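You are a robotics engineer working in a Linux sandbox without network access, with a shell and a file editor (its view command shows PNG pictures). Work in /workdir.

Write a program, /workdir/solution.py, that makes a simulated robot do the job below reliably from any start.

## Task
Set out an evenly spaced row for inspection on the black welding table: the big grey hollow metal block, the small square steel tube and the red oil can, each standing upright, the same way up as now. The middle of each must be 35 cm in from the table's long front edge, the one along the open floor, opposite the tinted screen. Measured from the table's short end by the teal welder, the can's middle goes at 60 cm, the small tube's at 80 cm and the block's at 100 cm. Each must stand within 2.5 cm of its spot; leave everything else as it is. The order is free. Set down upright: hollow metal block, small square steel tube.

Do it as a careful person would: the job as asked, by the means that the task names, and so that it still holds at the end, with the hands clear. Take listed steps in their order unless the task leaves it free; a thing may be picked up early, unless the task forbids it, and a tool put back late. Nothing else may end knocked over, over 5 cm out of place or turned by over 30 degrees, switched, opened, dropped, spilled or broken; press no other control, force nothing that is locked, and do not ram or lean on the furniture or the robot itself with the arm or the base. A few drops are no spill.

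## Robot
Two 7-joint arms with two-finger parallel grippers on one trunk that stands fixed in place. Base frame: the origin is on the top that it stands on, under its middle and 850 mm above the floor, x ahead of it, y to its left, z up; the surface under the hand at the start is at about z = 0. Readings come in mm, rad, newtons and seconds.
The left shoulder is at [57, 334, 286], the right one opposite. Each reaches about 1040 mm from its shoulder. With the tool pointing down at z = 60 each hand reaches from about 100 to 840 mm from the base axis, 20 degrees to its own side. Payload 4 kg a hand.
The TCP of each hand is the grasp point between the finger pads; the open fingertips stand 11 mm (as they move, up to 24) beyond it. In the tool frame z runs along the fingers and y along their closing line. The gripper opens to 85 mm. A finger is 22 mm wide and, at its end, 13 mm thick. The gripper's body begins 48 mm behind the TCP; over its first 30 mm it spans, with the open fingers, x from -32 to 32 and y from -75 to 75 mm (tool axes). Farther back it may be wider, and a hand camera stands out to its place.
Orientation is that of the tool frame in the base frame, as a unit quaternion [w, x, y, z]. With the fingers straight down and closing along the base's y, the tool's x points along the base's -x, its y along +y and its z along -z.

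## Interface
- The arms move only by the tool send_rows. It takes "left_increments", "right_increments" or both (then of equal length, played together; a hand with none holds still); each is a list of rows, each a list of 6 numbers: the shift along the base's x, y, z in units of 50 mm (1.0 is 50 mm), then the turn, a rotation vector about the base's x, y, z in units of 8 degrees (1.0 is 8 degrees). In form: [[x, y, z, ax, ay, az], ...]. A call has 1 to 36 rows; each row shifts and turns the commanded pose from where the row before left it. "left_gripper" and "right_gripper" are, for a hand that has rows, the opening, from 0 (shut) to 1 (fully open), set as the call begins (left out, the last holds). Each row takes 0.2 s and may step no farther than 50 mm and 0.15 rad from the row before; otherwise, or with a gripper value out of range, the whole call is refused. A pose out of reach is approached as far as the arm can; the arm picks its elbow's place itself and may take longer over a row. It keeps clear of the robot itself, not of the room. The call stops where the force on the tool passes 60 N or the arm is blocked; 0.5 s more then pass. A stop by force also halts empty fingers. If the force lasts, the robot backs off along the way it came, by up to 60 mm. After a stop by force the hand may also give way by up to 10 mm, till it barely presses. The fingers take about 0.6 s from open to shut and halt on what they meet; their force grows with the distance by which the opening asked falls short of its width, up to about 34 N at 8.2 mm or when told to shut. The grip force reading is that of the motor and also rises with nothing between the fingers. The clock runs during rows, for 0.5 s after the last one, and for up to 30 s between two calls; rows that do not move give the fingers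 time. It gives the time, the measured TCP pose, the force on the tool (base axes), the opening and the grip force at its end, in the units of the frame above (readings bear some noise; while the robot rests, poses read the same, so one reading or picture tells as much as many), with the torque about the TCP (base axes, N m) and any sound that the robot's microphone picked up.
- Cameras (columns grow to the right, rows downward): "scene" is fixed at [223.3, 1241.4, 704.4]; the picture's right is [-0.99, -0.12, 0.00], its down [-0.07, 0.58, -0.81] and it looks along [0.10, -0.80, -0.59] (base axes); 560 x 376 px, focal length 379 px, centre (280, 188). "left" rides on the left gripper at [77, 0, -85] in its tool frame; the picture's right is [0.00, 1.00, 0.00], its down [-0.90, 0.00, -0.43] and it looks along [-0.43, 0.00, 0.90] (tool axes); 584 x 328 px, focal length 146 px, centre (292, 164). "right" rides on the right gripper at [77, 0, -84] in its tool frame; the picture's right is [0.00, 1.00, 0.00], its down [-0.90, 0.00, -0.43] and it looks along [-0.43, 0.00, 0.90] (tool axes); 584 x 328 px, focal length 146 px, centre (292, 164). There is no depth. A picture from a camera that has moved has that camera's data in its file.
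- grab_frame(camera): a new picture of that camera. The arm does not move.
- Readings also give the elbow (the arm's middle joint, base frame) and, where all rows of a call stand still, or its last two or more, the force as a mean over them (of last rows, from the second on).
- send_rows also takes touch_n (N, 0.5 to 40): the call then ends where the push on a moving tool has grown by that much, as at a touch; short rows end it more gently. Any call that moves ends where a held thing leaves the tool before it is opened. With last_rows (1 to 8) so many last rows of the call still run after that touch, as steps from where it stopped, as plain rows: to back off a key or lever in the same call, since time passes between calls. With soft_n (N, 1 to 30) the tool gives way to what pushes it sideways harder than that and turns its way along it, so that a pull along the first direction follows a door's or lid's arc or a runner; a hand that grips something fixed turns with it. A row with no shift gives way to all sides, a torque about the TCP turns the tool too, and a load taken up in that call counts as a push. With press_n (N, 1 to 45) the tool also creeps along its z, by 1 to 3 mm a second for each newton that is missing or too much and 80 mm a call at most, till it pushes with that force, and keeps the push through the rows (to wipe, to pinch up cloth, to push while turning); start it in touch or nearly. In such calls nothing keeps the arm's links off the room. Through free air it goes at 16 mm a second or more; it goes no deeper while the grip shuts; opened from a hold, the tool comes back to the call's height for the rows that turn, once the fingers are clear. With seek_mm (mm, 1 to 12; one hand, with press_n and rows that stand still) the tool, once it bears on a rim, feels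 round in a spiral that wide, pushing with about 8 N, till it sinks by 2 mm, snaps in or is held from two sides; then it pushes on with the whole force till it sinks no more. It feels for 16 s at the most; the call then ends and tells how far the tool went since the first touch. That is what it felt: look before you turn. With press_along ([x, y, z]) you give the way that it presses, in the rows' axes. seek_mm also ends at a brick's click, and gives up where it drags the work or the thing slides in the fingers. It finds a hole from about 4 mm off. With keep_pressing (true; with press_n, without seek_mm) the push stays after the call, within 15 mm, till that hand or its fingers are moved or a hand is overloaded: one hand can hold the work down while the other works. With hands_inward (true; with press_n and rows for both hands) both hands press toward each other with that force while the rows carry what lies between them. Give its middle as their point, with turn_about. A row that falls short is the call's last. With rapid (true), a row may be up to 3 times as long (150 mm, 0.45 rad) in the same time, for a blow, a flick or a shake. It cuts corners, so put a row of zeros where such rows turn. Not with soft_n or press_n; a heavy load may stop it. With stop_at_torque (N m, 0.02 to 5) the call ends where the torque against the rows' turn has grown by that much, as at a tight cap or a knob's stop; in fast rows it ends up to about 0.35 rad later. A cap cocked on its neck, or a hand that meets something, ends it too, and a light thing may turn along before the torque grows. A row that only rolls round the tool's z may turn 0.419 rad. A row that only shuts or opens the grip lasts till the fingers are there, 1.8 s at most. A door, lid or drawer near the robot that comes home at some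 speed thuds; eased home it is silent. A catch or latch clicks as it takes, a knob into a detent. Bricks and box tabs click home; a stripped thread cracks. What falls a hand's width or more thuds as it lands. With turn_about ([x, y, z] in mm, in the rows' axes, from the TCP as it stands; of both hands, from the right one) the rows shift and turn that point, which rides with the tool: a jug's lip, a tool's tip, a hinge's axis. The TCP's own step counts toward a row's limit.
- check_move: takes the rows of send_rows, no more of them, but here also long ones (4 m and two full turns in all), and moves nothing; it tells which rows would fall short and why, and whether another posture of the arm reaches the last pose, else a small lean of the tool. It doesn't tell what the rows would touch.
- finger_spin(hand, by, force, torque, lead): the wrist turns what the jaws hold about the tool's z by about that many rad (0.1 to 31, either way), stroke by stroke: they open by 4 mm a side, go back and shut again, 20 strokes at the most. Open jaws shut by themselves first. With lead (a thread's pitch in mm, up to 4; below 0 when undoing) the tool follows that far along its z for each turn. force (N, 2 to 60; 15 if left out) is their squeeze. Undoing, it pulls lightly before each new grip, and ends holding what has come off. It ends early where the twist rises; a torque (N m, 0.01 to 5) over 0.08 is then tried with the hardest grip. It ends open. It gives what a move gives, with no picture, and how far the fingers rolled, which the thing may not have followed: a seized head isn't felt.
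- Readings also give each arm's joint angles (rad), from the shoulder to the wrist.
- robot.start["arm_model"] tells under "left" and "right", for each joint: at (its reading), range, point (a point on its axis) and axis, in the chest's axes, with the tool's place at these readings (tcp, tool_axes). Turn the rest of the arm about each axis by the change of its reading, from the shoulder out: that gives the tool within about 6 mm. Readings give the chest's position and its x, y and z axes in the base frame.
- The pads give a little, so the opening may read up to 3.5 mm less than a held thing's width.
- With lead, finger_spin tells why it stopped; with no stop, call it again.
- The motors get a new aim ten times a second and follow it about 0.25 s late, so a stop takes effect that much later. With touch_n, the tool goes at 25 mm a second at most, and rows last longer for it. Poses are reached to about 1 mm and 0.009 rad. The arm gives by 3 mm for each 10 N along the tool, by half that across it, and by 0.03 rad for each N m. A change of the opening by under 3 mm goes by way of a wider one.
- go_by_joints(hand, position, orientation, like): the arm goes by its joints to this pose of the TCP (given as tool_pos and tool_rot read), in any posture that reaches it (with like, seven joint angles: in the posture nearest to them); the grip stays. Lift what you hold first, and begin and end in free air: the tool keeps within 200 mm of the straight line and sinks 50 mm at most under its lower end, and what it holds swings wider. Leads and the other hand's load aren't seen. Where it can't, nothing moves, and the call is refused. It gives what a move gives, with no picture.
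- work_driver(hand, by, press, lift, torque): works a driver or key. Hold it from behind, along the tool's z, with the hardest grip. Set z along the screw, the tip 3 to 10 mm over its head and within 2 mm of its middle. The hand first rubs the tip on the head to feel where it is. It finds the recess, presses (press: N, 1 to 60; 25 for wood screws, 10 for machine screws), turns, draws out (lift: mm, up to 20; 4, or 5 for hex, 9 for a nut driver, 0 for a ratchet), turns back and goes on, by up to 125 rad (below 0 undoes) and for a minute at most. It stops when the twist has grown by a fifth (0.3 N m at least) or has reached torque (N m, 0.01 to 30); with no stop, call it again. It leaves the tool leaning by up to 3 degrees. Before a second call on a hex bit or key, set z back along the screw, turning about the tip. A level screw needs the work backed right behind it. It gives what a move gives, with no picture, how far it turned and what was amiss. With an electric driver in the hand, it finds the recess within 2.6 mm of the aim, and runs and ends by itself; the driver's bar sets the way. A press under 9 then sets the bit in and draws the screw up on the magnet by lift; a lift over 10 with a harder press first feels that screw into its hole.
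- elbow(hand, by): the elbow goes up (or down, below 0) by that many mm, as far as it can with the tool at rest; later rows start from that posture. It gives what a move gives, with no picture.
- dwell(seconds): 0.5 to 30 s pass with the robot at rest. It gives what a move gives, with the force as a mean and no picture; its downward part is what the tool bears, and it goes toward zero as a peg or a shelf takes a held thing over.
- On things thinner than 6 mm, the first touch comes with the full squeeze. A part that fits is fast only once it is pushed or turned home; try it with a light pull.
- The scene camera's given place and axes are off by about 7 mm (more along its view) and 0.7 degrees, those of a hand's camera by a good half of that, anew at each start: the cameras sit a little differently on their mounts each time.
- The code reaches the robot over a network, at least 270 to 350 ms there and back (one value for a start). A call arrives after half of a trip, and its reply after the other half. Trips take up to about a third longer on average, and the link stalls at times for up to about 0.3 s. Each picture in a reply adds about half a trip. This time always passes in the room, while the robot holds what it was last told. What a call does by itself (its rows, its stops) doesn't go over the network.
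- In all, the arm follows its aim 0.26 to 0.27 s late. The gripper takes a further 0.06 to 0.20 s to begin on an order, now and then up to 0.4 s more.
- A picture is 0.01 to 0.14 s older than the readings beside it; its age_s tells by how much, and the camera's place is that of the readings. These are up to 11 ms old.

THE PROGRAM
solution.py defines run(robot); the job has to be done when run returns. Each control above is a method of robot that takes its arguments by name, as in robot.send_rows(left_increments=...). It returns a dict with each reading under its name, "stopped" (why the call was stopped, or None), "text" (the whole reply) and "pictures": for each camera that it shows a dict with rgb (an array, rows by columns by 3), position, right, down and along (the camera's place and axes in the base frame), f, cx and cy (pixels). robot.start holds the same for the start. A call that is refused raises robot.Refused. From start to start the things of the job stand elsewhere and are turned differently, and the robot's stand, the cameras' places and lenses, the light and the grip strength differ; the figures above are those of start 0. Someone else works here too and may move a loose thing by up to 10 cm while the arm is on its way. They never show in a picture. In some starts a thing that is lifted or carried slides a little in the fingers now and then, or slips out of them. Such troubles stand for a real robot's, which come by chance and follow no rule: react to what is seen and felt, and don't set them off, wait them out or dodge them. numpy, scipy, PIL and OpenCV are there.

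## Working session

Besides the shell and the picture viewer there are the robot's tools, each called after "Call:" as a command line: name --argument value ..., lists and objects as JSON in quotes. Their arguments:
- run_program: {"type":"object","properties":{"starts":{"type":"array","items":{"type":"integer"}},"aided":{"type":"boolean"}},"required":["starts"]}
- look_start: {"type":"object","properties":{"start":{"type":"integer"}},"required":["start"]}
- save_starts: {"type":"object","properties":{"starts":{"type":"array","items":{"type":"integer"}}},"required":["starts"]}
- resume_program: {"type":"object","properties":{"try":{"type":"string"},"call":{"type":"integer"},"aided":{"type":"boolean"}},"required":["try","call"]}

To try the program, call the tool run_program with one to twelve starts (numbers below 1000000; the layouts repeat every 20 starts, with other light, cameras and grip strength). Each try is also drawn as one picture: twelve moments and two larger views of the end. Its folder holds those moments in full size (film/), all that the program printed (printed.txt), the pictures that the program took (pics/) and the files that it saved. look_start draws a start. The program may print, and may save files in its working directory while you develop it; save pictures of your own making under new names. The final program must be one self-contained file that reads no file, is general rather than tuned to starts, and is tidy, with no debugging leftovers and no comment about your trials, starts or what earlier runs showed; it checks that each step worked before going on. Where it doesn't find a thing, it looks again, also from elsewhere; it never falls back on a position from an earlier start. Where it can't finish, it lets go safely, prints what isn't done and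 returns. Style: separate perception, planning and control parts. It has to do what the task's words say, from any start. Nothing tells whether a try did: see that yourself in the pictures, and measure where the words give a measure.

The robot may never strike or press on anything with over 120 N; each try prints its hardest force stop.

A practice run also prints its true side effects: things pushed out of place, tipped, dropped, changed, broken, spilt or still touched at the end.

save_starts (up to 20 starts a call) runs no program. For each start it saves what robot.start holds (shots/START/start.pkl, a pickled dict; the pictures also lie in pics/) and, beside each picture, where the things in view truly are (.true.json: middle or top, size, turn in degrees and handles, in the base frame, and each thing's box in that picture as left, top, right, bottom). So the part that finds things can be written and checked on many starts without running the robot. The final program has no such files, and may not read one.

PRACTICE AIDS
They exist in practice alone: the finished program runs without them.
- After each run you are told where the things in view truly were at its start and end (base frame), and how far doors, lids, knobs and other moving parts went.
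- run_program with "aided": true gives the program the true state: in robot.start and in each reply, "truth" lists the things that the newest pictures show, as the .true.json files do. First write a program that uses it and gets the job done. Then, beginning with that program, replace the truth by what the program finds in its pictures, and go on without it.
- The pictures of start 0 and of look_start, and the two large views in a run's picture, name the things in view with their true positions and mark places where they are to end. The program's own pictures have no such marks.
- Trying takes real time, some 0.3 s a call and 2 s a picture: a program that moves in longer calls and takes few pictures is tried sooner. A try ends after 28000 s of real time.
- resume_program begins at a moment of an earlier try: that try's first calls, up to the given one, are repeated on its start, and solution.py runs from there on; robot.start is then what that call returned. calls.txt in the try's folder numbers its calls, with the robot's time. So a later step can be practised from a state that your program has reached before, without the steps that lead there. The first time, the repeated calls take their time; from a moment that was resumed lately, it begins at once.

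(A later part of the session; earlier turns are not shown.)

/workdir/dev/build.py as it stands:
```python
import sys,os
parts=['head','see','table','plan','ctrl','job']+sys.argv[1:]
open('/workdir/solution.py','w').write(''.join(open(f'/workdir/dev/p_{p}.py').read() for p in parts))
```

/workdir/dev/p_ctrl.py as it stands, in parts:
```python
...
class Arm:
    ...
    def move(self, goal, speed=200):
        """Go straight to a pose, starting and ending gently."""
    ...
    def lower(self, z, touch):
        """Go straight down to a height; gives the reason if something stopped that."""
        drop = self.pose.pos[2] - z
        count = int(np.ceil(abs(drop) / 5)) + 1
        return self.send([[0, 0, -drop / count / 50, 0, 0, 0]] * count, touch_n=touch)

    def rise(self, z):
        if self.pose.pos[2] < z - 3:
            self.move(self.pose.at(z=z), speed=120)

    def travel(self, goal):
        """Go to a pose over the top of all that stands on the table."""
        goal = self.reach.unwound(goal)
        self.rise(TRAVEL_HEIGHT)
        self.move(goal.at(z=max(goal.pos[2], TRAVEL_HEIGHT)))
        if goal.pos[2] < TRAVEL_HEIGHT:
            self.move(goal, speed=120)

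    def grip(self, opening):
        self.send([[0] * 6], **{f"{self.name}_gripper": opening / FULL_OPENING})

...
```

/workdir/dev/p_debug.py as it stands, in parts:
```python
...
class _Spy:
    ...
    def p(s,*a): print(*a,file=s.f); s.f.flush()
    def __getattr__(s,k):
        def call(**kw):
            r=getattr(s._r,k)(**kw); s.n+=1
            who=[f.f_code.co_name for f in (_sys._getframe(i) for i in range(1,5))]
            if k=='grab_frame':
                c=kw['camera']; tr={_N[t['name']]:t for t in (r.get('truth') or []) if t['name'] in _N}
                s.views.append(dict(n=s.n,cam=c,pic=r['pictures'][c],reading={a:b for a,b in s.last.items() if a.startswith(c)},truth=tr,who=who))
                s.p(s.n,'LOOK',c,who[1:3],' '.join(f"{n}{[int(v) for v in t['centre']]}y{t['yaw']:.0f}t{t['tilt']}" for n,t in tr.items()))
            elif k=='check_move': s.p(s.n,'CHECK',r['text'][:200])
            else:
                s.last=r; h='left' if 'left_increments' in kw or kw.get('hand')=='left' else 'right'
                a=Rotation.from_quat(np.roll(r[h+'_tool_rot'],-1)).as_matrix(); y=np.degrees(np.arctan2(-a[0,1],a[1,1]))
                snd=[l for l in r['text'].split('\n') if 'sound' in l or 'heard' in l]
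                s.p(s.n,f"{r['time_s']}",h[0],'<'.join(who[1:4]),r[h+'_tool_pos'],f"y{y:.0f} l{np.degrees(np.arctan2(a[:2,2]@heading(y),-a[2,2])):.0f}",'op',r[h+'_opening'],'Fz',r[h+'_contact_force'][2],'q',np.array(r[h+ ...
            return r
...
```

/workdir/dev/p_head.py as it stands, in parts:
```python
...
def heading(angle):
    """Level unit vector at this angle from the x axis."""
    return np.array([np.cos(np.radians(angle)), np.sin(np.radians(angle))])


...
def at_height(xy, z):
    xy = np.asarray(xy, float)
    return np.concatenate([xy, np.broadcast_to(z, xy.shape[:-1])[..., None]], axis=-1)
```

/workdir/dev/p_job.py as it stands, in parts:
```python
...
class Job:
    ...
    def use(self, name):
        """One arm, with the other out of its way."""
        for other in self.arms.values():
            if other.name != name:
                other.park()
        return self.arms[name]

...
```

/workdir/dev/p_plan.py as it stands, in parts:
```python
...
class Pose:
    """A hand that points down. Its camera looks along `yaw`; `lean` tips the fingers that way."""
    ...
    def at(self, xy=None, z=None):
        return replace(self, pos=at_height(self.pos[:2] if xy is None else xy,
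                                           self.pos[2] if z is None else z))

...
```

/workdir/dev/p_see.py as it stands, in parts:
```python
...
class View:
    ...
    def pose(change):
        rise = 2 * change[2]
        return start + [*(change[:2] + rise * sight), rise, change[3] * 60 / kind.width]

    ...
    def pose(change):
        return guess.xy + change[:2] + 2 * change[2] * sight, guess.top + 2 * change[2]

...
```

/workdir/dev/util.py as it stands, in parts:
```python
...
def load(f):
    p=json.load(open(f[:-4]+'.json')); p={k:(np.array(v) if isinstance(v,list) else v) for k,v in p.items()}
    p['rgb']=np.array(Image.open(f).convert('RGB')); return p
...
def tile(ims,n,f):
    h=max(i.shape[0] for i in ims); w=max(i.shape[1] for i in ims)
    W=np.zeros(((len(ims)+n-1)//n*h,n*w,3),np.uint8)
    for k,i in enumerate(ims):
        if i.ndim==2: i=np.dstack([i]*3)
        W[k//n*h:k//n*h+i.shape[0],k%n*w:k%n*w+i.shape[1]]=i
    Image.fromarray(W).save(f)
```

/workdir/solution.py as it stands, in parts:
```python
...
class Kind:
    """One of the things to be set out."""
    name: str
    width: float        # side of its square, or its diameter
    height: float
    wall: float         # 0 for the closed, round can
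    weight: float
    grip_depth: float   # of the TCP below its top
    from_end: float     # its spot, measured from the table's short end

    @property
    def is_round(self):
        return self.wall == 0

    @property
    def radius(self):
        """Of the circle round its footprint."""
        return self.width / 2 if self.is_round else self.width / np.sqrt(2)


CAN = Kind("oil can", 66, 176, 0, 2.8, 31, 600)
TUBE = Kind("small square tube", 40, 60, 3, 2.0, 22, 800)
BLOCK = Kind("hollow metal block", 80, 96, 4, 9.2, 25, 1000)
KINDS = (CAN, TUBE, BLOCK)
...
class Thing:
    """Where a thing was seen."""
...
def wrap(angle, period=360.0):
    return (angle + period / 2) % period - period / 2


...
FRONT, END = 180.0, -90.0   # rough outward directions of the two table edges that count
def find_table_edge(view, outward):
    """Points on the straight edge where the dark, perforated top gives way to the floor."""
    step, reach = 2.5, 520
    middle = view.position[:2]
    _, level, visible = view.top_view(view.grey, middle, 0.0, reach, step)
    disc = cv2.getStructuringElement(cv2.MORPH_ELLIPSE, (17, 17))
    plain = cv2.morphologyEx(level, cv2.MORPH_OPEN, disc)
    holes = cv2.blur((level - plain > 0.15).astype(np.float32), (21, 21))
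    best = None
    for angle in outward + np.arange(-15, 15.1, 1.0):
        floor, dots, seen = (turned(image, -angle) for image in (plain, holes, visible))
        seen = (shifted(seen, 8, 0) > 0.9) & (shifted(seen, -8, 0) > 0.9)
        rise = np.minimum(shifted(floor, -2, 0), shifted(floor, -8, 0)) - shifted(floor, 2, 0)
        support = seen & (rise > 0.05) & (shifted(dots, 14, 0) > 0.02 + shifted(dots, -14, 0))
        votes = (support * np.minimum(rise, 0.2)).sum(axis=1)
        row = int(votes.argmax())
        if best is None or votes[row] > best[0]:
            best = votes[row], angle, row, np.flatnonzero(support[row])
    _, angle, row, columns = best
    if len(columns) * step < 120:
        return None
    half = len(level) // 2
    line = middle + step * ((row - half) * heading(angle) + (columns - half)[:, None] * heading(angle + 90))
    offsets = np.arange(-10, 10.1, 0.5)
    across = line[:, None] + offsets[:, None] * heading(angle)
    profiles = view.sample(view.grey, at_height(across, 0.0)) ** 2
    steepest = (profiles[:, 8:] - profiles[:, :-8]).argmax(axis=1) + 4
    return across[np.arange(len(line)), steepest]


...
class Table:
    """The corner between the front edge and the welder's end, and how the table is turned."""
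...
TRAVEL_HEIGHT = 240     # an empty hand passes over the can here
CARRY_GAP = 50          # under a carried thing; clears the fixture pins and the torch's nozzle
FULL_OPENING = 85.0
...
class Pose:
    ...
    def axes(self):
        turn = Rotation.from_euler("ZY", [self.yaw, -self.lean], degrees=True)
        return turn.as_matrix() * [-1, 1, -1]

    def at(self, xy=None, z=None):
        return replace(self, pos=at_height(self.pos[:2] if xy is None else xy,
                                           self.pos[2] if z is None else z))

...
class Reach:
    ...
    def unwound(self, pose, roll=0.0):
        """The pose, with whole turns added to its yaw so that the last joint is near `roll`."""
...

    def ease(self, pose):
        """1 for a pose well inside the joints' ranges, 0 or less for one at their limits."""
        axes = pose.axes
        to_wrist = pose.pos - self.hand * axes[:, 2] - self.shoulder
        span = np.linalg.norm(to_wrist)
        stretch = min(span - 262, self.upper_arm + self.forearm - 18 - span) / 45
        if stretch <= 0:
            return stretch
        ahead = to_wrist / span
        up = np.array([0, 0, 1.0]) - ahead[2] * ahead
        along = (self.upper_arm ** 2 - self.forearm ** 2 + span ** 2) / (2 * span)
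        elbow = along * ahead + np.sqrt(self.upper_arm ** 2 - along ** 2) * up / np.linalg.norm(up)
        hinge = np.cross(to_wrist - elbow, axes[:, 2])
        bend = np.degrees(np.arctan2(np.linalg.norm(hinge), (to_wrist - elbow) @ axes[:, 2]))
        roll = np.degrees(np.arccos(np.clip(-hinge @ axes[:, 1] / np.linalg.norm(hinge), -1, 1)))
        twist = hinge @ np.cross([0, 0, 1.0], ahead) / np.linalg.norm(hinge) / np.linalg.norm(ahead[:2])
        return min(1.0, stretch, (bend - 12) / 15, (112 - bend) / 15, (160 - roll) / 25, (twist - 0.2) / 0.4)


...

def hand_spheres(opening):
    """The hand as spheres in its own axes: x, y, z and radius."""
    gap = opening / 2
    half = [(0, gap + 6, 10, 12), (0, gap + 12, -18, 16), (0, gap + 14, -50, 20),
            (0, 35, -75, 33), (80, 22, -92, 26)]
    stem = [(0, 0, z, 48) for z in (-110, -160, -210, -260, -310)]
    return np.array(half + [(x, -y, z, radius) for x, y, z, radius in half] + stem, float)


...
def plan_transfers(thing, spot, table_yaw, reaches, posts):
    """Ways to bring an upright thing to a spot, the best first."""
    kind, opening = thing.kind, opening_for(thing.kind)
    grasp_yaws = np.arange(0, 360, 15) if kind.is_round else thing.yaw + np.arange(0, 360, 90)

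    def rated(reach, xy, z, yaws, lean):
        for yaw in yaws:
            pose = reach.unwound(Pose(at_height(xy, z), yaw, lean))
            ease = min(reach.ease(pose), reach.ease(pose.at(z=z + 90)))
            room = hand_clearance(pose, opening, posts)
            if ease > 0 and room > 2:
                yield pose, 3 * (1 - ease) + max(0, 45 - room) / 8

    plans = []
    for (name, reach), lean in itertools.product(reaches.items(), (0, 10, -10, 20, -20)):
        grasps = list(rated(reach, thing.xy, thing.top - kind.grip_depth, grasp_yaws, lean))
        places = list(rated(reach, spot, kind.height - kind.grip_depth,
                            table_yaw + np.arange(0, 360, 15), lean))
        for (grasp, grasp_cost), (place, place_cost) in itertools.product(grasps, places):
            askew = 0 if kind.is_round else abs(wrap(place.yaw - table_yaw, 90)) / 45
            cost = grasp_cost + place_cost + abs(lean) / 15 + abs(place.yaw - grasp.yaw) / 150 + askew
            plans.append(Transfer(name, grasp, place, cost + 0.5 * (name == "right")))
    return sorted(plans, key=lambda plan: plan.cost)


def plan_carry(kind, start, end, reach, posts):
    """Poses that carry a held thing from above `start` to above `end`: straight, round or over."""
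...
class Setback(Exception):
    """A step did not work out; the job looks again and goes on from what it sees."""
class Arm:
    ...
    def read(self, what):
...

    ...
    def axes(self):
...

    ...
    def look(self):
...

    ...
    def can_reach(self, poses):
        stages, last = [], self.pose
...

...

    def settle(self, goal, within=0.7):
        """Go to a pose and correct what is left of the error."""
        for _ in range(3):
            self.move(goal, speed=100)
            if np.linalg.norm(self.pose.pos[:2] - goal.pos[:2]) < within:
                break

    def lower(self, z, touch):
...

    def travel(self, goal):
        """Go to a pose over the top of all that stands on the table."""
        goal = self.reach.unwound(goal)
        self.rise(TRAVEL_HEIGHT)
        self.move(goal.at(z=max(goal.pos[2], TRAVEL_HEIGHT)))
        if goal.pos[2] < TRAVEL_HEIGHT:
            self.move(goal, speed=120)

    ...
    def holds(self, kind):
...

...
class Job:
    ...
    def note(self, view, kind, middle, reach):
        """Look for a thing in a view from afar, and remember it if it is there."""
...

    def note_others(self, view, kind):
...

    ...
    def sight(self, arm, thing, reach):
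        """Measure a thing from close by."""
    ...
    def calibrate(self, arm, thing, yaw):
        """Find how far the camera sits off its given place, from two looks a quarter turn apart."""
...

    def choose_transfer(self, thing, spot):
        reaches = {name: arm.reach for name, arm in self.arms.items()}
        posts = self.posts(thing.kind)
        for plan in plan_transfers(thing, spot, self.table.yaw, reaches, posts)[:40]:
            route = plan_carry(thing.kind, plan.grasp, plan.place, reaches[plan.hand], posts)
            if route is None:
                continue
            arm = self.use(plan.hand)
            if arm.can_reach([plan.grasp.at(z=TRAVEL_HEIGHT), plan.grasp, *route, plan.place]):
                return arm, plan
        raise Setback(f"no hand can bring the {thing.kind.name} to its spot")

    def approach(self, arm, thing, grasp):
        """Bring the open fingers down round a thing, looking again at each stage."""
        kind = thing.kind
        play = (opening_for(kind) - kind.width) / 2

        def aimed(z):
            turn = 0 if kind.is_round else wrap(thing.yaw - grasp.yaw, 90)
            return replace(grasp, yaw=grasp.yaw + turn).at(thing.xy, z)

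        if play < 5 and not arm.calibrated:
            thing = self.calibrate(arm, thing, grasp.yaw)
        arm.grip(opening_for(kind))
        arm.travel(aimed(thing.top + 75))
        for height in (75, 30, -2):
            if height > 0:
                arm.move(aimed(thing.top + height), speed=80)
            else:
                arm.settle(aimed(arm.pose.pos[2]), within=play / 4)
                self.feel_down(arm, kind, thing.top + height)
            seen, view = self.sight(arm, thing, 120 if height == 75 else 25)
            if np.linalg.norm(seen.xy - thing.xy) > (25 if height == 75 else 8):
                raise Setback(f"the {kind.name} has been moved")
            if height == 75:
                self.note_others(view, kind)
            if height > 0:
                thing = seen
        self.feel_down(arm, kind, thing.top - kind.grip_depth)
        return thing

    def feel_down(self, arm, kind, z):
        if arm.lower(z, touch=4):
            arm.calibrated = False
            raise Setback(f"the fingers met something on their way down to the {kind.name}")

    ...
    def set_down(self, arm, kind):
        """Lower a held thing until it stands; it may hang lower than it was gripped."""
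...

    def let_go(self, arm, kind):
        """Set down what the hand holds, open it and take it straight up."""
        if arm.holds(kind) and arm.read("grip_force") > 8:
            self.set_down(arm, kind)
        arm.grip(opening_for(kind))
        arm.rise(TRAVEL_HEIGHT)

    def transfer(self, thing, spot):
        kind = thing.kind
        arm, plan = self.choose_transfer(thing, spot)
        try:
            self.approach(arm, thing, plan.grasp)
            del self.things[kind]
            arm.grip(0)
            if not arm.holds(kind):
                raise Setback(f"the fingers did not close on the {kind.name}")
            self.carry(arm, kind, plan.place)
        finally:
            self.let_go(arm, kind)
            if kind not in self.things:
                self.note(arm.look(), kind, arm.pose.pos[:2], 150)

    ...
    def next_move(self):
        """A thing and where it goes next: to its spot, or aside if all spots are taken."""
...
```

```bash
cd /workdir; grep -n -m1 table runs/006_start0/trace.txt | cut -c1-300; grep -h "  table" runs/006_start[38]/trace.txt | cut -c1-330;  sed -n '14,42p' runs/006_start0/trace.txt | cut -c1-170; grep '#####' runs/006_start*/trace.txt
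```

```text
8:     table [(180.0, 216, array([-121.1, -504.4])), (-90.0, 187, array([ 176.6, -825.1])), (180.0, 275, array([-121.8, -484. ])), (-90.0, 89, array([  26.1, -827. ])), (180.0, 169, array([-124.5,   97.3]))] Table(corner=array([-121.1, -826.3]), yaw=np.float64(0.1403034142269042))
     table [(180.0, 225, array([-125.7, -516.5])), (-90.0, 180, array([ 145.2, -828.1])), (180.0, 278, array([-128.2, -488.6])), (-90.0, 99, array([  20.6, -827.1])), (180.0, 169, array([-126.9,  102.9]))] Table(corner=array([-127. , -827.8]), yaw=np.float64(0.004851765666314881))
     table [(180.0, 211, array([-125.8, -483. ])), (-90.0, 186, array([ 202.5, -772.4])), (180.0, 253, array([-123.4, -455.3])), (-90.0, 110, array([  33.1, -775. ])), (180.0, 175, array([-127.2,  105.5]))] Table(corner=array([-123.4, -774.3]), yaw=np.float64(0.2284076906073875))
10 32.2 l send<move<travel [469.9, 100.2, 340.3] y180 l0 op 85.4 Fz 0.4 q [-2.  -0.7 -1.8  1.2 -0.7  1.7  0.1] 
11 LOOK left ['look', 'look_from'] block[542, 241, 56]y-90t0 tube[313, 58, 30]y159t0 can[330, -110, 81]y-90t0
     find hollow metal block 420 (array([539.7, 241.7]), 102.8, -0.1, 0.21)
12 CHECK every row is in reach
13 37.8 l send<grip<approach [469.9, 100.2, 341.4] y180 l0 op 85.4 Fz -0.1 q [-2.  -0.7 -1.8  1.2 -0.7  1.7  0.1] 
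14 41.7 l send<move<travel [328.9, -103.1, 258.9] y90 l-0 op 85.4 Fz -0.8 q [-1.7 -0.7 -2.2  1.3 -0.5  1.4  1. ] 
15 43.4 l send<move<approach [328.7, -103.2, 258.8] y90 l-0 op 85.4 Fz -0.8 q [-1.7 -0.7 -2.2  1.3 -0.5  1.4  1. ] 
16 LOOK left ['look', 'sight'] block[542, 241, 56]y-90t0 tube[313, 58, 30]y159t0 can[330, -110, 81]y-90t0
     find oil can 120 (array([ 328.7, -110.7]), 181.6, 0.0, 0.98)
     find small square tube 120 (array([312.5,  55.1]), 67.4, -20.5, 0.06)
17 46.6 l send<move<approach [328.8, -111.2, 211.7] y90 l-0 op 85.4 Fz 0.4 q [-1.7 -0.7 -2.2  1.4 -0.6  1.3  1. ] 
18 LOOK left ['look', 'sight'] block[542, 241, 56]y-90t0 tube[313, 58, 30]y159t0 can[330, -110, 81]y-90t0
     find oil can 25 (array([ 329. , -109.7]), 177.4, 0.0, 0.96)
19 48.9 l send<move<settle [329.9, -108.7, 212.0] y90 l0 op 85.4 Fz 0.8 q [-1.7 -0.7 -2.2  1.4 -0.6  1.3  1. ] 
20 51.6 l send<lower<feel_down [330.2, -108.1, 175.5] y90 l0 op 85.4 Fz -0.8 q [-1.7 -0.8 -2.2  1.4 -0.6  1.2  1.1] 
21 LOOK left ['look', 'sight'] block[542, 241, 56]y-90t0 tube[313, 58, 30]y159t0 can[330, -110, 81]y-90t0
     find oil can 25 (array([ 329.2, -107.8]), 175.2, 0.0, 0.98)
22 54.5 l send<lower<feel_down [330.5, -108.9, 145.2] y90 l0 op 85.4 Fz -0.4 q [-1.7 -0.8 -2.2  1.5 -0.6  1.2  1.1] 
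23 56.3 l send<grip<transfer [330.3, -109.3, 147.1] y90 l0 op 66.0 Fz 3.9 q [-1.7 -0.8 -2.2  1.5 -0.6  1.2  1.1]  heard: pop
24 58.4 l send<move<carry [331.5, -108.0, 194.0] y90 l0 op 66.0 Fz 0.7 q [-1.7 -0.7 -2.2  1.4 -0.6  1.3  1.1] 
25 61.8 l send<move<carry [227.0, -226.4, 194.0] y90 l0 op 65.6 Fz -0.1 q [-1.5 -0.9 -2.2  1.1 -0.6  1.4  0.7] 
26 65.4 l send<lower<set_down [226.3, -226.4, 132.8] y90 l-0 op 65.6 Fz 0.3 q [-1.5 -0.9 -2.3  1.2 -0.7  1.3  0.8] 
27 66.7 l send<grip<let_go [226.2, -226.4, 133.2] y90 l-0 op 85.2 Fz 0.2 q [-1.5 -0.9 -2.3  1.2 -0.7  1.3  0.8]  heard: thud
28 69.2 l send<move<rise [226.3, -224.8, 240.1] y90 l-0 op 85.2 Fz -0.5 q [-1.5 -0.8 -2.2  1.  -0.6  1.5  0.7] 
29 LOOK left ['look', 'transfer'] block[542, 241, 56]y-90t0 tube[313, 58, 30]y159t0 can[330, -110, 81]y-90t0
     find oil can 150 None
30 73.8 l send<move<travel [299.9, 50.2, 339.8] y-180 l0 op 85.2 Fz -0.6 q [-1.3 -0.5 -1.6  1.6 -0.5  1.6 -0.3] 
31 LOOK left ['look', 'look_from'] block[542, 241, 56]y-90t0 tube[313, 58, 30]y159t0 can[330, -110, 81]y-90t0
     find oil can 420 None
runs/006_start0/trace.txt:##### NOT DONE: the oil can was not seen standing upright.
runs/006_start0/trace.txt:##### Done: the small square tube stands 2 mm from its spot.
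runs/006_start0/trace.txt:##### Done: the hollow metal block stands 2 mm from its spot.
runs/006_start3/trace.txt:##### Done: the oil can stands 4 mm from its spot.
runs/006_start3/trace.txt:##### Done: the small square tube stands 2 mm from its spot.
runs/006_start3/trace.txt:##### Done: the hollow metal block stands 3 mm from its spot.
runs/006_start8/trace.txt:##### Done: the oil can stands 3 mm from its spot.
runs/006_start8/trace.txt:##### Done: the small square tube stands 4 mm from its spot.
runs/006_start8/trace.txt:##### Done: the hollow metal block stands 1 mm from its spot.
```

```bash
cd /workdir
cat > dev/p_exp.py <<'E'
def run(robot):
    job=Job(robot); a=job.use('left')
    def can():
        r=robot.grab_frame(camera='left')
        return [np.array(t['centre'][:2]) for t in r['truth'] if t['name']=='penetrating oil can'][0]
    a.travel(Pose(np.array([400.,50,300]),140))
    c=can()
    sh=a.reach.shoulder[:2]
    # by rows, in plane
    b=-40
    a.move(Pose(at_height(sh+420*heading(b),260),b+180,0))
    a.move(Pose(at_height(sh+700*heading(b),400),b+180,-80))
    yaw=60
    a.move(Pose(at_height(c+90*heading(yaw),250),yaw,-80)); c=can()
    a.move(Pose(at_height(c+4*heading(yaw),250),yaw,-80)); c=can()
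    a.move(a.pose.at(z=204)); c=can()
    a.lower(151,4); can()
    a.lower(72,4); can()
    a.grip(0); can()
    a.move(a.pose.at(z=117),90); can()
    g=np.array([220.,-220])
    a.move(Pose(at_height(g+4*heading(yaw),117),yaw,-80),90); can()
    a.lower(60,4); a.lower(60,4); a.grip(85); can(); a.rise(240); can()
    a.move(Pose(at_height(sh+700*heading(b),400),b+180,-80))
    a.move(Pose(at_height(sh+420*heading(b),260),b+180,0))
    # by joints
    def gbj(p,like):
        q=np.roll(Rotation.from_matrix(p.axes).as_quat(),1)
        a.reading=robot.go_by_joints(hand='left',position=p.pos.tolist(),orientation=q.tolist(),like=like)
    gbj(Pose(at_height(sh+700*heading(b),400),b+180,-80),[0.7,0.3,0,1.9,0,-0.5,0])
    gbj(Pose(at_height(sh+420*heading(b),300),b+180,0),[0.7,0.3,0,1.5,0,1.3,0])
    print(robot.check_move(left_increments=[[0,-20,0,0,0,0]]))
E
python3 dev/build.py exp debug
```

```text
(no output)
```

Call:
run_program --starts '[20]' --aided true

```text
start 20: the program ran to its end; ended at 72 s after 32 calls; force stops 0; side effects: none; picture: runs/007_start20/film.png
truly, at the start (base frame, mm): hollow metal block middle [543.0, 241.0, 56.0], turned -90.0 degrees; welding table middle top [250.0, 360.0, 0.0], turned -90.0 degrees; small square tube middle [313.0, 58.0, 30.0], turned 159.0 degrees; penetrating oil can middle [330.0, -110.0, 81.0], turned -90.0 degrees; welding table tool side top [520.0, -440.0, 0.0], turned -90.0 degrees; lid middle [330.0, -110.0, 153.0], turned -90.0 degrees; gas nozzle middle [463.0, -178.0, 27.0], turned -30.0 degrees; steel base plate middle [544.0, 242.0, 4.0], turned -90.0 degrees; knurled fixture pin middle [500.0, 350.0, 9.0], turned -19.0 degrees; knurled fixture pin middle [650.0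, 200.0, 9.0], turned 55.0 degrees; knurled fixture pin middle [650.0, 250.0, 9.0], turned -16.0 degrees; flat fixture stop middle [650.0, 227.0, 6.0], turned -90.0 degrees; knurled fixture pin middle [600.0, 350.0, 9.0], turned 18.0 degrees; flat fixture stop middle [500.0, 377.0, 6.0], turned -90.0 degrees; knurled fixture pin middle [500.0, 400.0, 9.0], turned -90.0 degrees; flat fixture stop middle [600.0, 377.0, 6.0], turned -90.0 degrees
truly, at the end (base frame, mm): hollow metal block middle [543.0, 241.0, 56.0], turned -90.0 degrees; welding table middle top [250.0, 360.0, 0.0], turned -90.0 degrees; small square tube middle [313.0, 58.0, 30.0], turned 159.0 degrees; penetrating oil can middle [221.0, -219.0, 81.0], turned -91.0 degrees; welding table tool side top [520.0, -440.0, 0.0], turned -90.0 degrees; torch trigger middle [389.0, -485.0, 53.0], slid to -0.0 (shut 0.0, open 3.0); wire brush middle [210.0, -600.0, 20.0], turned -85.0 degrees; welding torch middle [499.0, -383.0, 27.0], turned -30.0 degrees; lid middle [221.0, -219.0, 153.0], turned -91.0 degrees; gas nozzle middle [463.0, -178.0, 27.0], turned -30.0 degrees; steel base plate middle [544.0, 242.0, 4.0], turned -90.0 degrees; knurled fixture pin middle [650.0, 200.0, 9.0], turned 55.0 degrees; knurled fixture pin middle [500.0, 350.0, 9.0], turned -19.0 degrees; flat fixture stop middle [650.0, 227.0, 6.0], turned -90.0 degrees; knurled fixture pin middle [650.0, 250.0, 9.0], turned -16.0 degrees; flat fixture stop middle [500.0, 377.0, 6.0], turned -90.0 degrees
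truly, parts that move: torch trigger slides from 0 (shut) to 3 (open) mm: -0 at the start, -0 to -0 on the way, -0 at the end; anti-spatter spray bottle trigger turns from 0 (shut) to 20 (open) degrees: -0 at the start, -0 to -0 on the way, -0 at the end
es the last pose from here)', 'left hand would fall short': 'row 1 (row 1: joint 4 at its end (1 is at the shoulder); short by 691.0 mm and 0.0 rad; no clear posture reaches the last pose from here)', 'truth': [{'name': 'hollow metal block', 'centre': [543.0, 241.0, 56.0], 'size': [80.0, 80.0, 96.0], 'yaw': -90.0, 'tilt': 0, 'foot_top_z': [8.0, 105.0]}, {'name': 'welding table middle', 'top': [250.0, 360.0, 0.0], 'size': [840.0, 220.0], 'yaw': -90.0}, {'name': 'small square tube', 'centre': [313.0, 58.0, 30.0], 'size': [40.0, 40.0, 60.0], 'yaw': 159.0, 'tilt': 0, 'foot_top_z': [0.0, 60.0]}, {'name': 'penetrating oil can', 'centre': [221.0, -219.0, 81.0], 'size': [66.0, 66.0, 162.0], 'yaw': -91.0, 'tilt': 0, 'foot_top_z': [0.0, 162.0]}, {'name': 'welding table tool side', 'top': [520.0, -440.0, 0.0], 'size': [720.0, 740.0], 'yaw': -90.0}, {'name': 'torch trigger', 'centre': [389.0, -485.0, 53.0], 'handles': [[389.0, -485.0, 57.0]], 'moves': 'slides', 'axis': [0.0, 0.0, -1.0], 'now': -0.0, 'shut_open': [0.0, 3.0]}, {'name': 'wire brush', 'centre': [210.0, -600.0, 20.0], 'size': [266.0, 30.0, 40.0], 'yaw': -85.0, 'tilt': 0, 'foot_top_z': [0.0, 40.0], 'handles': [[203.0, -524.0, 33.0]]}, {'name': 'welding torch', 'centre': [499.0, -383.0, 27.0], 'size': [289.0, 54.0, 422.0], 'yaw': -30.0, 'tilt': 90, 'foot_top_z': [0.0, 54.0]}, {'name': 'lid', 'centre': [221.0, -219.0, 153.0], 'size': [66.0, 66.0, 46.0], 'yaw': -91.0, 'tilt': 0, 'foot_top_z': [130.0, 176.0]}, {'name': 'gas nozzle', 'centre': [463.0, -178.0, 27.0], 'size': [22.0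, 22.0, 74.0], 'yaw': -30.0, 'tilt': 90, 'foot_top_z': [16.0, 38.0]}, {'name': 'steel base plate', 'centre': [544.0, 242.0, 4.0], 'size': [157.0, 160.0, 8.0], 'yaw': -90.0, 'tilt': 0, 'foot_top_z': [0.0, 8.0]}, {'name': 'knurled fixture pin', 'centre': [650.0, 200.0, 9.0], 'size': [23.0, 23.0, 48.0], 'yaw': 55.0, 'tilt': 0, 'foot_top_z': [-15.0, 33.0]}, {'name': 'knurled fixture pin', 'centre': [500.0, 350.0, 9.0], 'size': [23.0, 23.0, 48.0], 'yaw': -19.0, 'tilt': 0, 'foot_top_z': [-15.0, 33.0]}, {'name': 'flat fixture stop', 'centre': [650.0, 227.0, 6.0], 'size': [112.0, 50.0, 12.0], 'yaw': -90.0, 'tilt': 0, 'foot_top_z': [0.0, 12.0]}, {'name': 'knurled fixture pin', 'centre': [650.0, 250.0, 9.0], 'size': [23.0, 23.0, 48.0], 'yaw': -16.0, 'tilt': 0, 'foot_top_z': [-15.0, 33.0]}, {'name': 'flat fixture stop', 'centre': [500.0, 377.0, 6.0], 'size': [112.0, 50.0, 12.0], 'yaw': -90.0, 'tilt': 0, 'foot_top_z': [0.0, 12.0]}], 'pictures': {}}
```

```bash
cd /workdir; d=$(ls -d runs/*_start20 | tail -1); cut -c1-170 $d/trace.txt | sed -E 's/block\[[^ ]* [^ ]* [^ ]* //; s/tube\[[^ ]* [^ ]* [^ ]* //';  python3 - $d <<'E'
import sys; sys.path.insert(0,'/workdir/dev')
from util import *
V=pickle.load(open(sys.argv[1]+'/views.pkl','rb'))
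tile([V[i]['pic']['rgb'] for i in (1,2,3,4,6,8)],3,'/workdir/dev/a.png')
E
```

```text
1 3.8 r send<move<travel [298.5, -549.6, 330.9] y-90 l-0 op 85.1 Fz 0.2 q [-1.   0.  -0.2  1.7  0.   1.4  2.3] 
2 9.0 l send<move<travel [399.4, 49.4, 299.7] y140 l0 op 85.2 Fz -0.1 q [ 0.5  0.4 -0.3  1.5  0.1  1.3 -0.1] 
3 LOOK left ['can', 'run'] can[330, -110, 81]y-90t0
4 11.3 l send<move<run [382.3, 58.9, 261.7] y140 l-0 op 85.2 Fz 0.0 q [ 0.5  0.3 -0.3  1.6  0.1  1.2 -0.1] 
5 15.0 l send<move<run [597.0, -117.8, 399.9] y140 l-80 op 85.2 Fz 0.2 q [ 0.9  0.4  0.3  1.9  0.1 -0.6 -0.2] 
6 18.7 l send<move<run [375.2, -32.1, 248.5] y60 l-80 op 85.2 Fz -0.3 q [ 0.2  0.8 -0.   1.8  1.9 -1.6 -0.5] 
7 LOOK left ['can', 'run'] can[330, -110, 81]y-90t0
8 21.2 l send<move<run [330.0, -106.5, 250.0] y60 l-80 op 85.2 Fz 0.4 q [ 0.3  0.8 -0.1  1.8  1.8 -1.4 -0.5] 
9 LOOK left ['can', 'run'] can[330, -110, 81]y-90t0
10 23.5 l send<move<run [329.8, -107.5, 204.1] y60 l-80 op 85.2 Fz 0.7 q [ 0.3  0.9 -0.1  1.8  1.8 -1.4 -0.4] 
11 LOOK left ['can', 'run'] can[330, -110, 81]y-90t0
12 27.2 l send<lower<run [330.5, -107.1, 151.8] y60 l-80 op 85.2 Fz -1.2 q [ 0.3  1.  -0.1  1.8  1.8 -1.4 -0.3] 
13 LOOK left ['can', 'run'] can[330, -110, 81]y-90t0
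14 32.2 l send<lower<run [329.5, -108.1, 72.4] y60 l-80 op 85.2 Fz 0.0 q [ 0.3  1.2 -0.1  1.7  1.8 -1.4 -0.2] 
15 LOOK left ['can', 'run'] can[330, -110, 81]y-90t0
16 34.7 l send<grip<run [329.9, -108.0, 72.8] y60 l-80 op 65.5 Fz 0.6 q [ 0.3  1.2 -0.1  1.7  1.8 -1.4 -0.2] 
17 LOOK left ['can', 'run'] can[329, -110, 81]y-91t0
18 37.3 l send<move<run [329.7, -107.3, 116.3] y60 l-80 op 65.5 Fz -2.6 q [ 0.3  1.1 -0.1  1.8  1.8 -1.4 -0.3] 
19 LOOK left ['can', 'run'] can[329, -109, 124]y-91t1
20 41.0 l send<move<run [222.4, -216.7, 115.8] y60 l-80 op 65.5 Fz -2.0 q [ 0.6  1.1 -0.2  1.9  1.5 -1.2 -0.1] 
21 LOOK left ['can', 'run'] can[221, -218, 124]y-91t0
22 44.7 l send<lower<run [222.5, -217.5, 72.8] y60 l-80 op 65.5 Fz -1.0 q [ 0.6  1.2 -0.2  1.8  1.5 -1.2 -0.1] stopped in row 12 (left hand): the force on the tool change
23 46.2 l send<lower<run [222.5, -217.5, 72.8] y60 l-80 op 65.5 Fz -0.1 q [ 0.6  1.2 -0.2  1.8  1.5 -1.2 -0.1] stopped in row 3 (left hand): the force on the tool changed
24 47.6 l send<grip<run [222.5, -217.5, 72.8] y60 l-80 op 85.3 Fz 0.6 q [ 0.6  1.2 -0.2  1.8  1.5 -1.2 -0.1] 
25 LOOK left ['can', 'run'] can[221, -219, 81]y-91t0
26 51.0 l send<move<rise [221.5, -217.0, 241.9] y60 l-80 op 85.3 Fz 0.0 q [ 0.5  0.8 -0.3  1.9  1.5 -1.1 -0.4] 
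27 LOOK left ['can', 'run'] can[221, -219, 81]y-91t0
28 55.2 l send<move<run [596.3, -117.5, 399.8] y140 l-80 op 85.3 Fz -0.9 q [ 0.7  0.4  0.   1.9  0.  -0.6 -0. ] 
29 58.9 l send<move<run [381.9, 59.6, 259.5] y140 l-0 op 85.3 Fz 0.2 q [ 0.6  0.3 -0.1  1.6  0.   1.2 -0. ] 
30 65.0 l gbj<run<run [596.6, -120.0, 400.1] y140 l-80 op 85.3 Fz 0.8 q [ 0.7  0.4  0.   1.9  0.  -0.6 -0. ] 
31 71.5 l gbj<run<run [381.9, 59.9, 300.1] y140 l-0 op 85.3 Fz 0.0 q [ 0.7  0.3 -0.   1.6  0.   1.3  0. ] 
32 CHECK left hand would fall short: row 1 (row 1: joint 4 at its end (1 is at the shoulder); short by 691.0 mm and 0.0 rad; no clear posture reaches the last pose from h
##### {'stopped': None, 'text': 'left hand would fall short: row 1 (row 1: joint 4 at its end (1 is at the shoulder); short by 691.0 mm and 0.0 rad; no clear posture reac
```

View /workdir/dev/a.png

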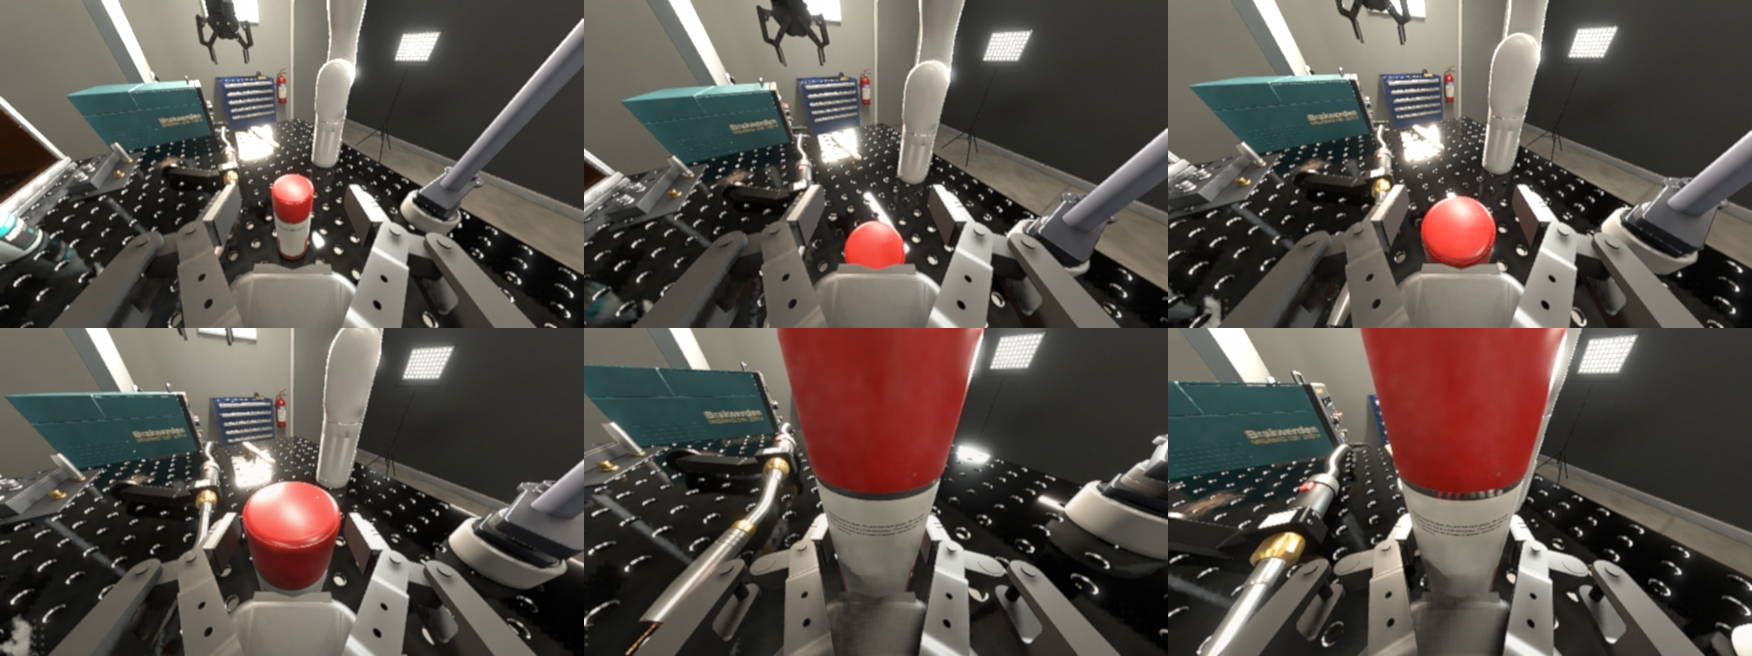

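```bash
cd /workdir; python3 - <<'E'
def sub(f,old,new):
    s=open(f).read(); assert s.count(old)==1,(f,old,s.count(old)); open(f,'w').write(s.replace(old,new))
def between(f,a,b,new):
    s=open(f).read(); i=s.index(a); j=s.index(b,i) if b else len(s); open(f,'w').write(s[:i]+new+s[j:])
H,P,C,J,T=[f'dev/p_{n}.py' for n in ('head','plan','ctrl','job','table')]
sub(H,'CAN = Kind("oil can", 66, 176, 0, 2.8, 31, 600)','CAN = Kind("oil can", 66, 176, 0, 2.8, 104, 600)')
sub(H,'40, 60, 3, 2.0, 22, 800','40, 60, 3, 2.0, 20, 800')
sub(H,'80, 96, 4, 9.2, 25, 1000','80, 96, 4, 9.2, 22, 1000')
sub(T,'''    return across[np.arange(len(line)), steepest]
''','''    points = across[np.arange(len(line)), steepest]
    is_straight = np.median(np.abs(offsets[steepest] - np.median(offsets[steepest]))) < 2.5
    is_outside_robot = np.median(points @ heading(outward)) > (0 if outward == FRONT else 380)
    return points if is_straight and is_outside_robot else None
''')
sub(P,'''    def at(self, xy=None, z=None):''','''    @property
    def is_sideways(self):
        return self.lean < -45

    def at(self, xy=None, z=None):''')
between(P,'        hinge = np.cross(to_wrist - elbow','def hand_spheres','''        hinge = np.cross(to_wrist - elbow, axes[:, 2]) * (-1 if pose.is_sideways else 1)
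        bend = np.degrees(np.arctan2(np.linalg.norm(hinge), (to_wrist - elbow) @ axes[:, 2]))
        roll = angle_between(hinge, -axes[:, 1])
        twist = angle_between(hinge, np.cross([0, 0, 1.0], ahead))
        return min(1.0, stretch, (bend - 12) / 15, (110 - bend) / 20, (160 - roll) / 25,
                   ((140 if pose.is_sideways else 80) - twist) / 30)

    def staging(self, sideways):
        """A pose in free air, and rough joint angles, to point down or sideways from."""
        bearing = -40 * self.side
        distance, z, lean, bend = (700, 400, -80, -0.6) if sideways else (420, 300, 0, 1.3)
        pose = Pose(at_height(self.shoulder[:2] + distance * heading(bearing), z), bearing + 180, lean)
        return self.unwound(pose), [np.radians(40), 0.35, 0, 1.75, 0, bend, 0]


def angle_between(a, b):
    return np.degrees(np.arctan2(np.linalg.norm(np.cross(a, b)), a @ b))


def opening_for(kind):
    return min(FULL_OPENING, kind.width + 24)


def leans_for(kind):
    """The can's cap comes off when it is squeezed, so the can is taken by its body, from the side."""
    return (-80, -86) if kind.is_round else (0, 10, -10, 20, -20)


def grip_pose(xy, z, yaw, lean):
    """The hand round a thing; from the side it stays a little short, so that its palm is clear."""
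    pose = Pose(at_height(xy, z), yaw, lean)
    return pose.at(xy + 4 * heading(yaw)) if pose.is_sideways else pose


''')
sub(P,'''    stem = [(0, 0, z, 48) for z in (-110, -160, -210, -260, -310)]''','''    stem = [(0, 0, -110, 42), (0, 0, -160, 48), (0, 0, -210, 50), (0, 0, -260, 55), (0, 0, -310, 62)]''')
sub(P,'''            pose = reach.unwound(Pose(at_height(xy, z), yaw, lean))
            ease = min(reach.ease(pose), reach.ease(pose.at(z=z + 90)))''','''            pose = reach.unwound(grip_pose(xy, z, yaw, lean))
            ease = min(reach.ease(pose), reach.ease(pose.at(z=TRAVEL_HEIGHT)))''')
sub(P,'itertools.product(reaches.items(), (0, 10, -10, 20, -20))','itertools.product(reaches.items(), leans_for(kind))')
sub(P,'''            cost = grasp_cost + place_cost + abs(lean) / 15 + abs(place.yaw - grasp.yaw) / 150 + askew''','''            cost = (grasp_cost + place_cost + askew + abs(lean - leans_for(kind)[0]) / 15
                    + abs(place.yaw - grasp.yaw) / 150)''')
sub(P,'CARRY_GAP = 50 ','CARRY_GAP = 45 ')
sub(C,'''    def travel(self, goal):
        """Go to a pose over the top of all that stands on the table."""
        goal = self.reach.unwound(goal)
        self.rise(TRAVEL_HEIGHT)
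''','''    def take_posture(self, sideways):
        """Bring the elbow upright and the wrist into the bend for pointing down or sideways."""
        self.rise(TRAVEL_HEIGHT + 40)
        pose, joints = self.reach.staging(sideways)
        orientation = np.roll(Rotation.from_matrix(pose.axes).as_quat(), 1)
        self.parked = False
        try:
            self.reading = self.robot.go_by_joints(hand=self.name, position=pose.pos.tolist(),
                                                   orientation=orientation.tolist(), like=joints)
        except self.robot.Refused:
            self.move(self.reach.staging(self.pose.is_sideways)[0])
        if np.linalg.norm(self.pose.pos - pose.pos) > 10:
            self.move(pose)

    def travel(self, goal):
        """Go to a pose over the top of all that stands on the table."""
        goal = self.reach.unwound(goal)
        if goal.is_sideways != self.pose.is_sideways:
            self.take_posture(goal.is_sideways)
        self.rise(TRAVEL_HEIGHT)
''')
between(J,'    def choose_transfer','    def feel_down','''    def choose_transfer(self, thing, spot):
        reaches = {name: arm.reach for name, arm in self.arms.items()}
        posts = self.posts(thing.kind)
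        fresh = set()
        for plan in plan_transfers(thing, spot, self.table.yaw, reaches, posts)[:40]:
            route = plan_carry(thing.kind, plan.grasp, plan.place, reaches[plan.hand], posts)
            if route is None:
                continue
            arm = self.use(plan.hand)
            poses = [plan.grasp.at(z=TRAVEL_HEIGHT), plan.grasp, *route, plan.place]
            if arm.pose.is_sideways == plan.grasp.is_sideways and arm.can_reach(poses):
                return arm, plan
            if plan.hand not in fresh:
                fresh.add(plan.hand)
                arm.take_posture(plan.grasp.is_sideways)
                if arm.can_reach(poses):
                    return arm, plan
        raise Setback(f"no hand can bring the {thing.kind.name} to its spot")

    def approach(self, arm, thing, grasp):
        """Bring the open fingers down round a thing, looking again at each stage."""
        kind = thing.kind
        play = (opening_for(kind) - kind.width) / 2

        def aimed(z, back=0):
            yaw = grasp.yaw + (0 if kind.is_round else wrap(thing.yaw - grasp.yaw, 90))
            return grip_pose(thing.xy + back * heading(yaw), z, yaw, grasp.lean)

        def seen_again(reach, leeway):
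            seen, view = self.sight(arm, thing, reach)
            if np.linalg.norm(seen.xy - thing.xy) > leeway:
                raise Setback(f"the {kind.name} has been moved")
            return seen, view

        if arm.opening < opening_for(kind) - 2 or arm.opening > opening_for(kind) + 2:
            arm.grip(opening_for(kind))
        if play < 5 and not arm.calibrated:
            thing = self.calibrate(arm, thing, grasp.yaw)
        arm.travel(aimed(thing.top + 75, back=80 if grasp.is_sideways else 0))
        thing, view = seen_again(130, 25)
        self.note_others(view, kind)
        arm.move(aimed(thing.top + 32), speed=80)
        thing, _ = seen_again(130, 12)
        arm.settle(aimed(arm.pose.pos[2]), within=play / 4)
        self.feel_down(arm, kind, thing.top - (20 if grasp.is_sideways else 0))
        seen_again(25, 8)
        self.feel_down(arm, kind, thing.top - kind.grip_depth)

''')
sub(C,'''        """Go to a pose and correct what is left of the error."""
        for _ in range(3):
            self.move(goal, speed=100)
            if np.linalg.norm(self.pose.pos[:2] - goal.pos[:2]) < within:
                break
''','''        """Correct what is left of the error in a pose."""
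        for _ in range(3):
            pose = self.pose
            if np.linalg.norm(pose.pos[:2] - goal.pos[:2]) < within and abs(pose.yaw - goal.yaw) < within:
                break
            self.move(goal, speed=100)
''')
sub(C,'def settle(self, goal, within=0.7)','def settle(self, goal, within)')
between(J,'    def let_go','    def transfer','''    def let_go(self, arm, kind):
        """Set down and release what the hand holds, and take the hand straight up."""
        if arm.holds(kind) and arm.read("grip_force") > 8:
            self.set_down(arm, kind)
        if arm.opening > kind.width - 5:
            arm.grip(opening_for(kind))
        arm.rise(TRAVEL_HEIGHT)
        if arm.opening < FULL_OPENING - 2:
            arm.grip(FULL_OPENING)

''')
sub(J,'            arm.grip(0)\n','            arm.grip(kind.width - 13)\n')
sub(J,'''            if kind not in self.things:
                self.note(arm.look(), kind, arm.pose.pos[:2], 150)''','''            if kind not in self.things:
                self.note(arm.look(), kind, arm.pose.pos[:2], 150)''')
sub('dev/p_debug.py',"'op',r[h+'_opening'],","'op',r[h+'_opening'],r[h+'_grip_force'],")
E
python3 dev/build.py debug; cat > dev/t_plan.py <<'E'
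import sys,time; sys.path.insert(0,'/workdir/dev'); sys.path.insert(0,'/workdir')
from util import *
import solution as S
np.set_printoptions(suppress=True,precision=0)
NAMES={S.CAN:'penetrating oil can',S.TUBE:'small square tube',S.BLOCK:'hollow metal block'}
for s in range(20):
    st=pickle.load(open(f'/workdir/shots/{s}/start.pkl','rb'))
    class Rb: start=st
    j=S.Job(Rb); tr={}
    for c in ('scene','left','right'):
        for t in json.load(open(f'/workdir/shots/{s}/pics/000_{c}.true.json'))['things']: tr[t['name']]=t
    j.table=S.Table(np.array(tr['welding table middle']['top'][:2])-[375,1185],0)
    j.things={k:S.Thing(k,np.array(tr[n]['centre'][:2]),tr[n]['foot_top_z'][0]+k.height,tr[n]['yaw']) for k,n in NAMES.items()}
    o=f'{s:2d}'
    R={n:a.reach for n,a in j.arms.items()}
    while (m:=j.next_move()):
        th,spot=m; posts=j.posts(th.kind); ps=S.plan_transfers(th,spot,0,R,posts)
        if not ps: o+=' NOPLAN '+th.kind.name; break
        p=ps[0]; r=S.plan_carry(th.kind,p.grasp,p.place,R[p.hand],posts)
        o+=f' | {th.kind.name[-4:]} {p.hand[0]} {p.grasp.yaw:4.0f}>{p.place.yaw:4.0f} l{p.grasp.lean:3d} c{p.cost:.1f} '+('NOROUTE' if r is None else f'n{len(r)} z{r[0].pos[2]:3.0f}')
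        j.things[th.kind]=S.Thing(th.kind,spot,th.kind.height,p.place.yaw)
    print(o)
E
python3 dev/t_plan.py
```

```text
 0 |  can l   30>  45 l-80 c2.7 n2 z117 | tube l  159> 180 l  0 c0.5 n2 z 85 | lock l   90>  90 l 20 c1.3 n2 z119
 1 |  can l  195>  60 l-80 c0.9 n3 z117 | tube l   71>  90 l 10 c0.8 n2 z 85 | lock l   90>  90 l 20 c1.3 n2 z119
 2 |  can l  195>  45 l-80 c1.1 n3 z162 | tube l    7>   0 l  0 c0.0 n2 z 85 | lock l   90>  90 l 20 c1.3 n2 z119
 3 |  can l  195>  90 l-80 c5.9 n3 z162 | tube l   59>  90 l  0 c0.2 n2 z 85 | lock l   90>  90 l 20 c1.3 n2 z119
 4 |  can l  195>  45 l-80 c1.0 n3 z117 | tube l   35>   0 l  0 c0.3 n2 z 85 | lock l   90>  90 l 20 c1.3 n2 z119
 5 |  can l   30>  45 l-80 c0.8 n2 z117 | tube l  130>  90 l 10 c0.9 n2 z 85 | lock l   90>  90 l 20 c1.3 n2 z119
 6 |  can l  195>  45 l-80 c1.6 n3 z117 | tube l  170> 180 l  0 c0.3 n2 z 85 | lock l   90>  90 l 20 c1.3 n2 z119
 7 |  can l  180>  90 l-80 c3.2 n3 z162 | tube l  202> 180 l  0 c0.1 n2 z 85 | lock l   90>  90 l 10 c0.7 n2 z119
 8 |  can l  195> 180 l-80 c3.0 n2 z117 | tube r -196>-180 l  0 c0.6 n2 z 85 | lock l   90> 165 l 20 c2.2 n2 z119
 9 |  can l  195> 180 l-80 c0.3 n2 z117 | tube l   89>  90 l  0 c0.3 n2 z 85 | lock l  180> 180 l 10 c0.9 n2 z119
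10 |  can r  -90> -90 l-80 c2.9 n2 z117 | tube l  216> 180 l  0 c0.4 n2 z 85 | lock l   90>  90 l 10 c0.7 n2 z119
11 |  can l  165>  45 l-80 c0.8 n2 z117 | tube l  155> 180 l  0 c0.7 n2 z 85 | lock l   90>  90 l 20 c1.3 n2 z119
12 |  can l   60>  90 l-80 c0.2 n2 z117 | tube l  180> 180 l  0 c0.0 n2 z 85 | lock l   90>  90 l 10 c0.7 n2 z119
13 |  can l  195> 180 l-80 c2.7 n2 z117 | tube r   -5>   0 l  0 c0.5 n2 z 85 | lock l   90> 165 l 20 c2.2 n2 z119
14 |  can l  195>  45 l-80 c5.6 n3 z117 | tube l   58>  90 l  0 c0.2 n2 z 85 | lock l   90>  90 l 20 c1.3 n2 z119
15 |  can l   75>  60 l-80 c2.4 n2 z117 | tube l  186> 180 l 10 c0.7 n2 z 85 | lock l   90>  90 l 20 c1.3 n2 z119
16 |  can l   45>  45 l-80 c0.0 n2 z117 | tube l  165> 180 l 10 c0.8 n2 z 85 | lock l   90>  90 l 20 c1.3 n2 z119
17 |  can l  195>  30 l-80 c5.8 n3 z162 | tube l   19>   0 l  0 c0.1 n2 z 85 | lock l   90>  90 l 20 c1.3 n2 z119
18 |  can l  195>  30 l-80 c5.6 n3 z162 | tube l   80>  90 l  0 c0.1 n2 z 85 | lock l   90>  90 l 20 c1.3 n2 z119
19 |  can l   30>  45 l-80 c2.7 n2 z117 | tube l  152> 180 l 10 c0.9 n2 z 85 | lock l   90>  90 l 20 c1.3 n2 z119
```

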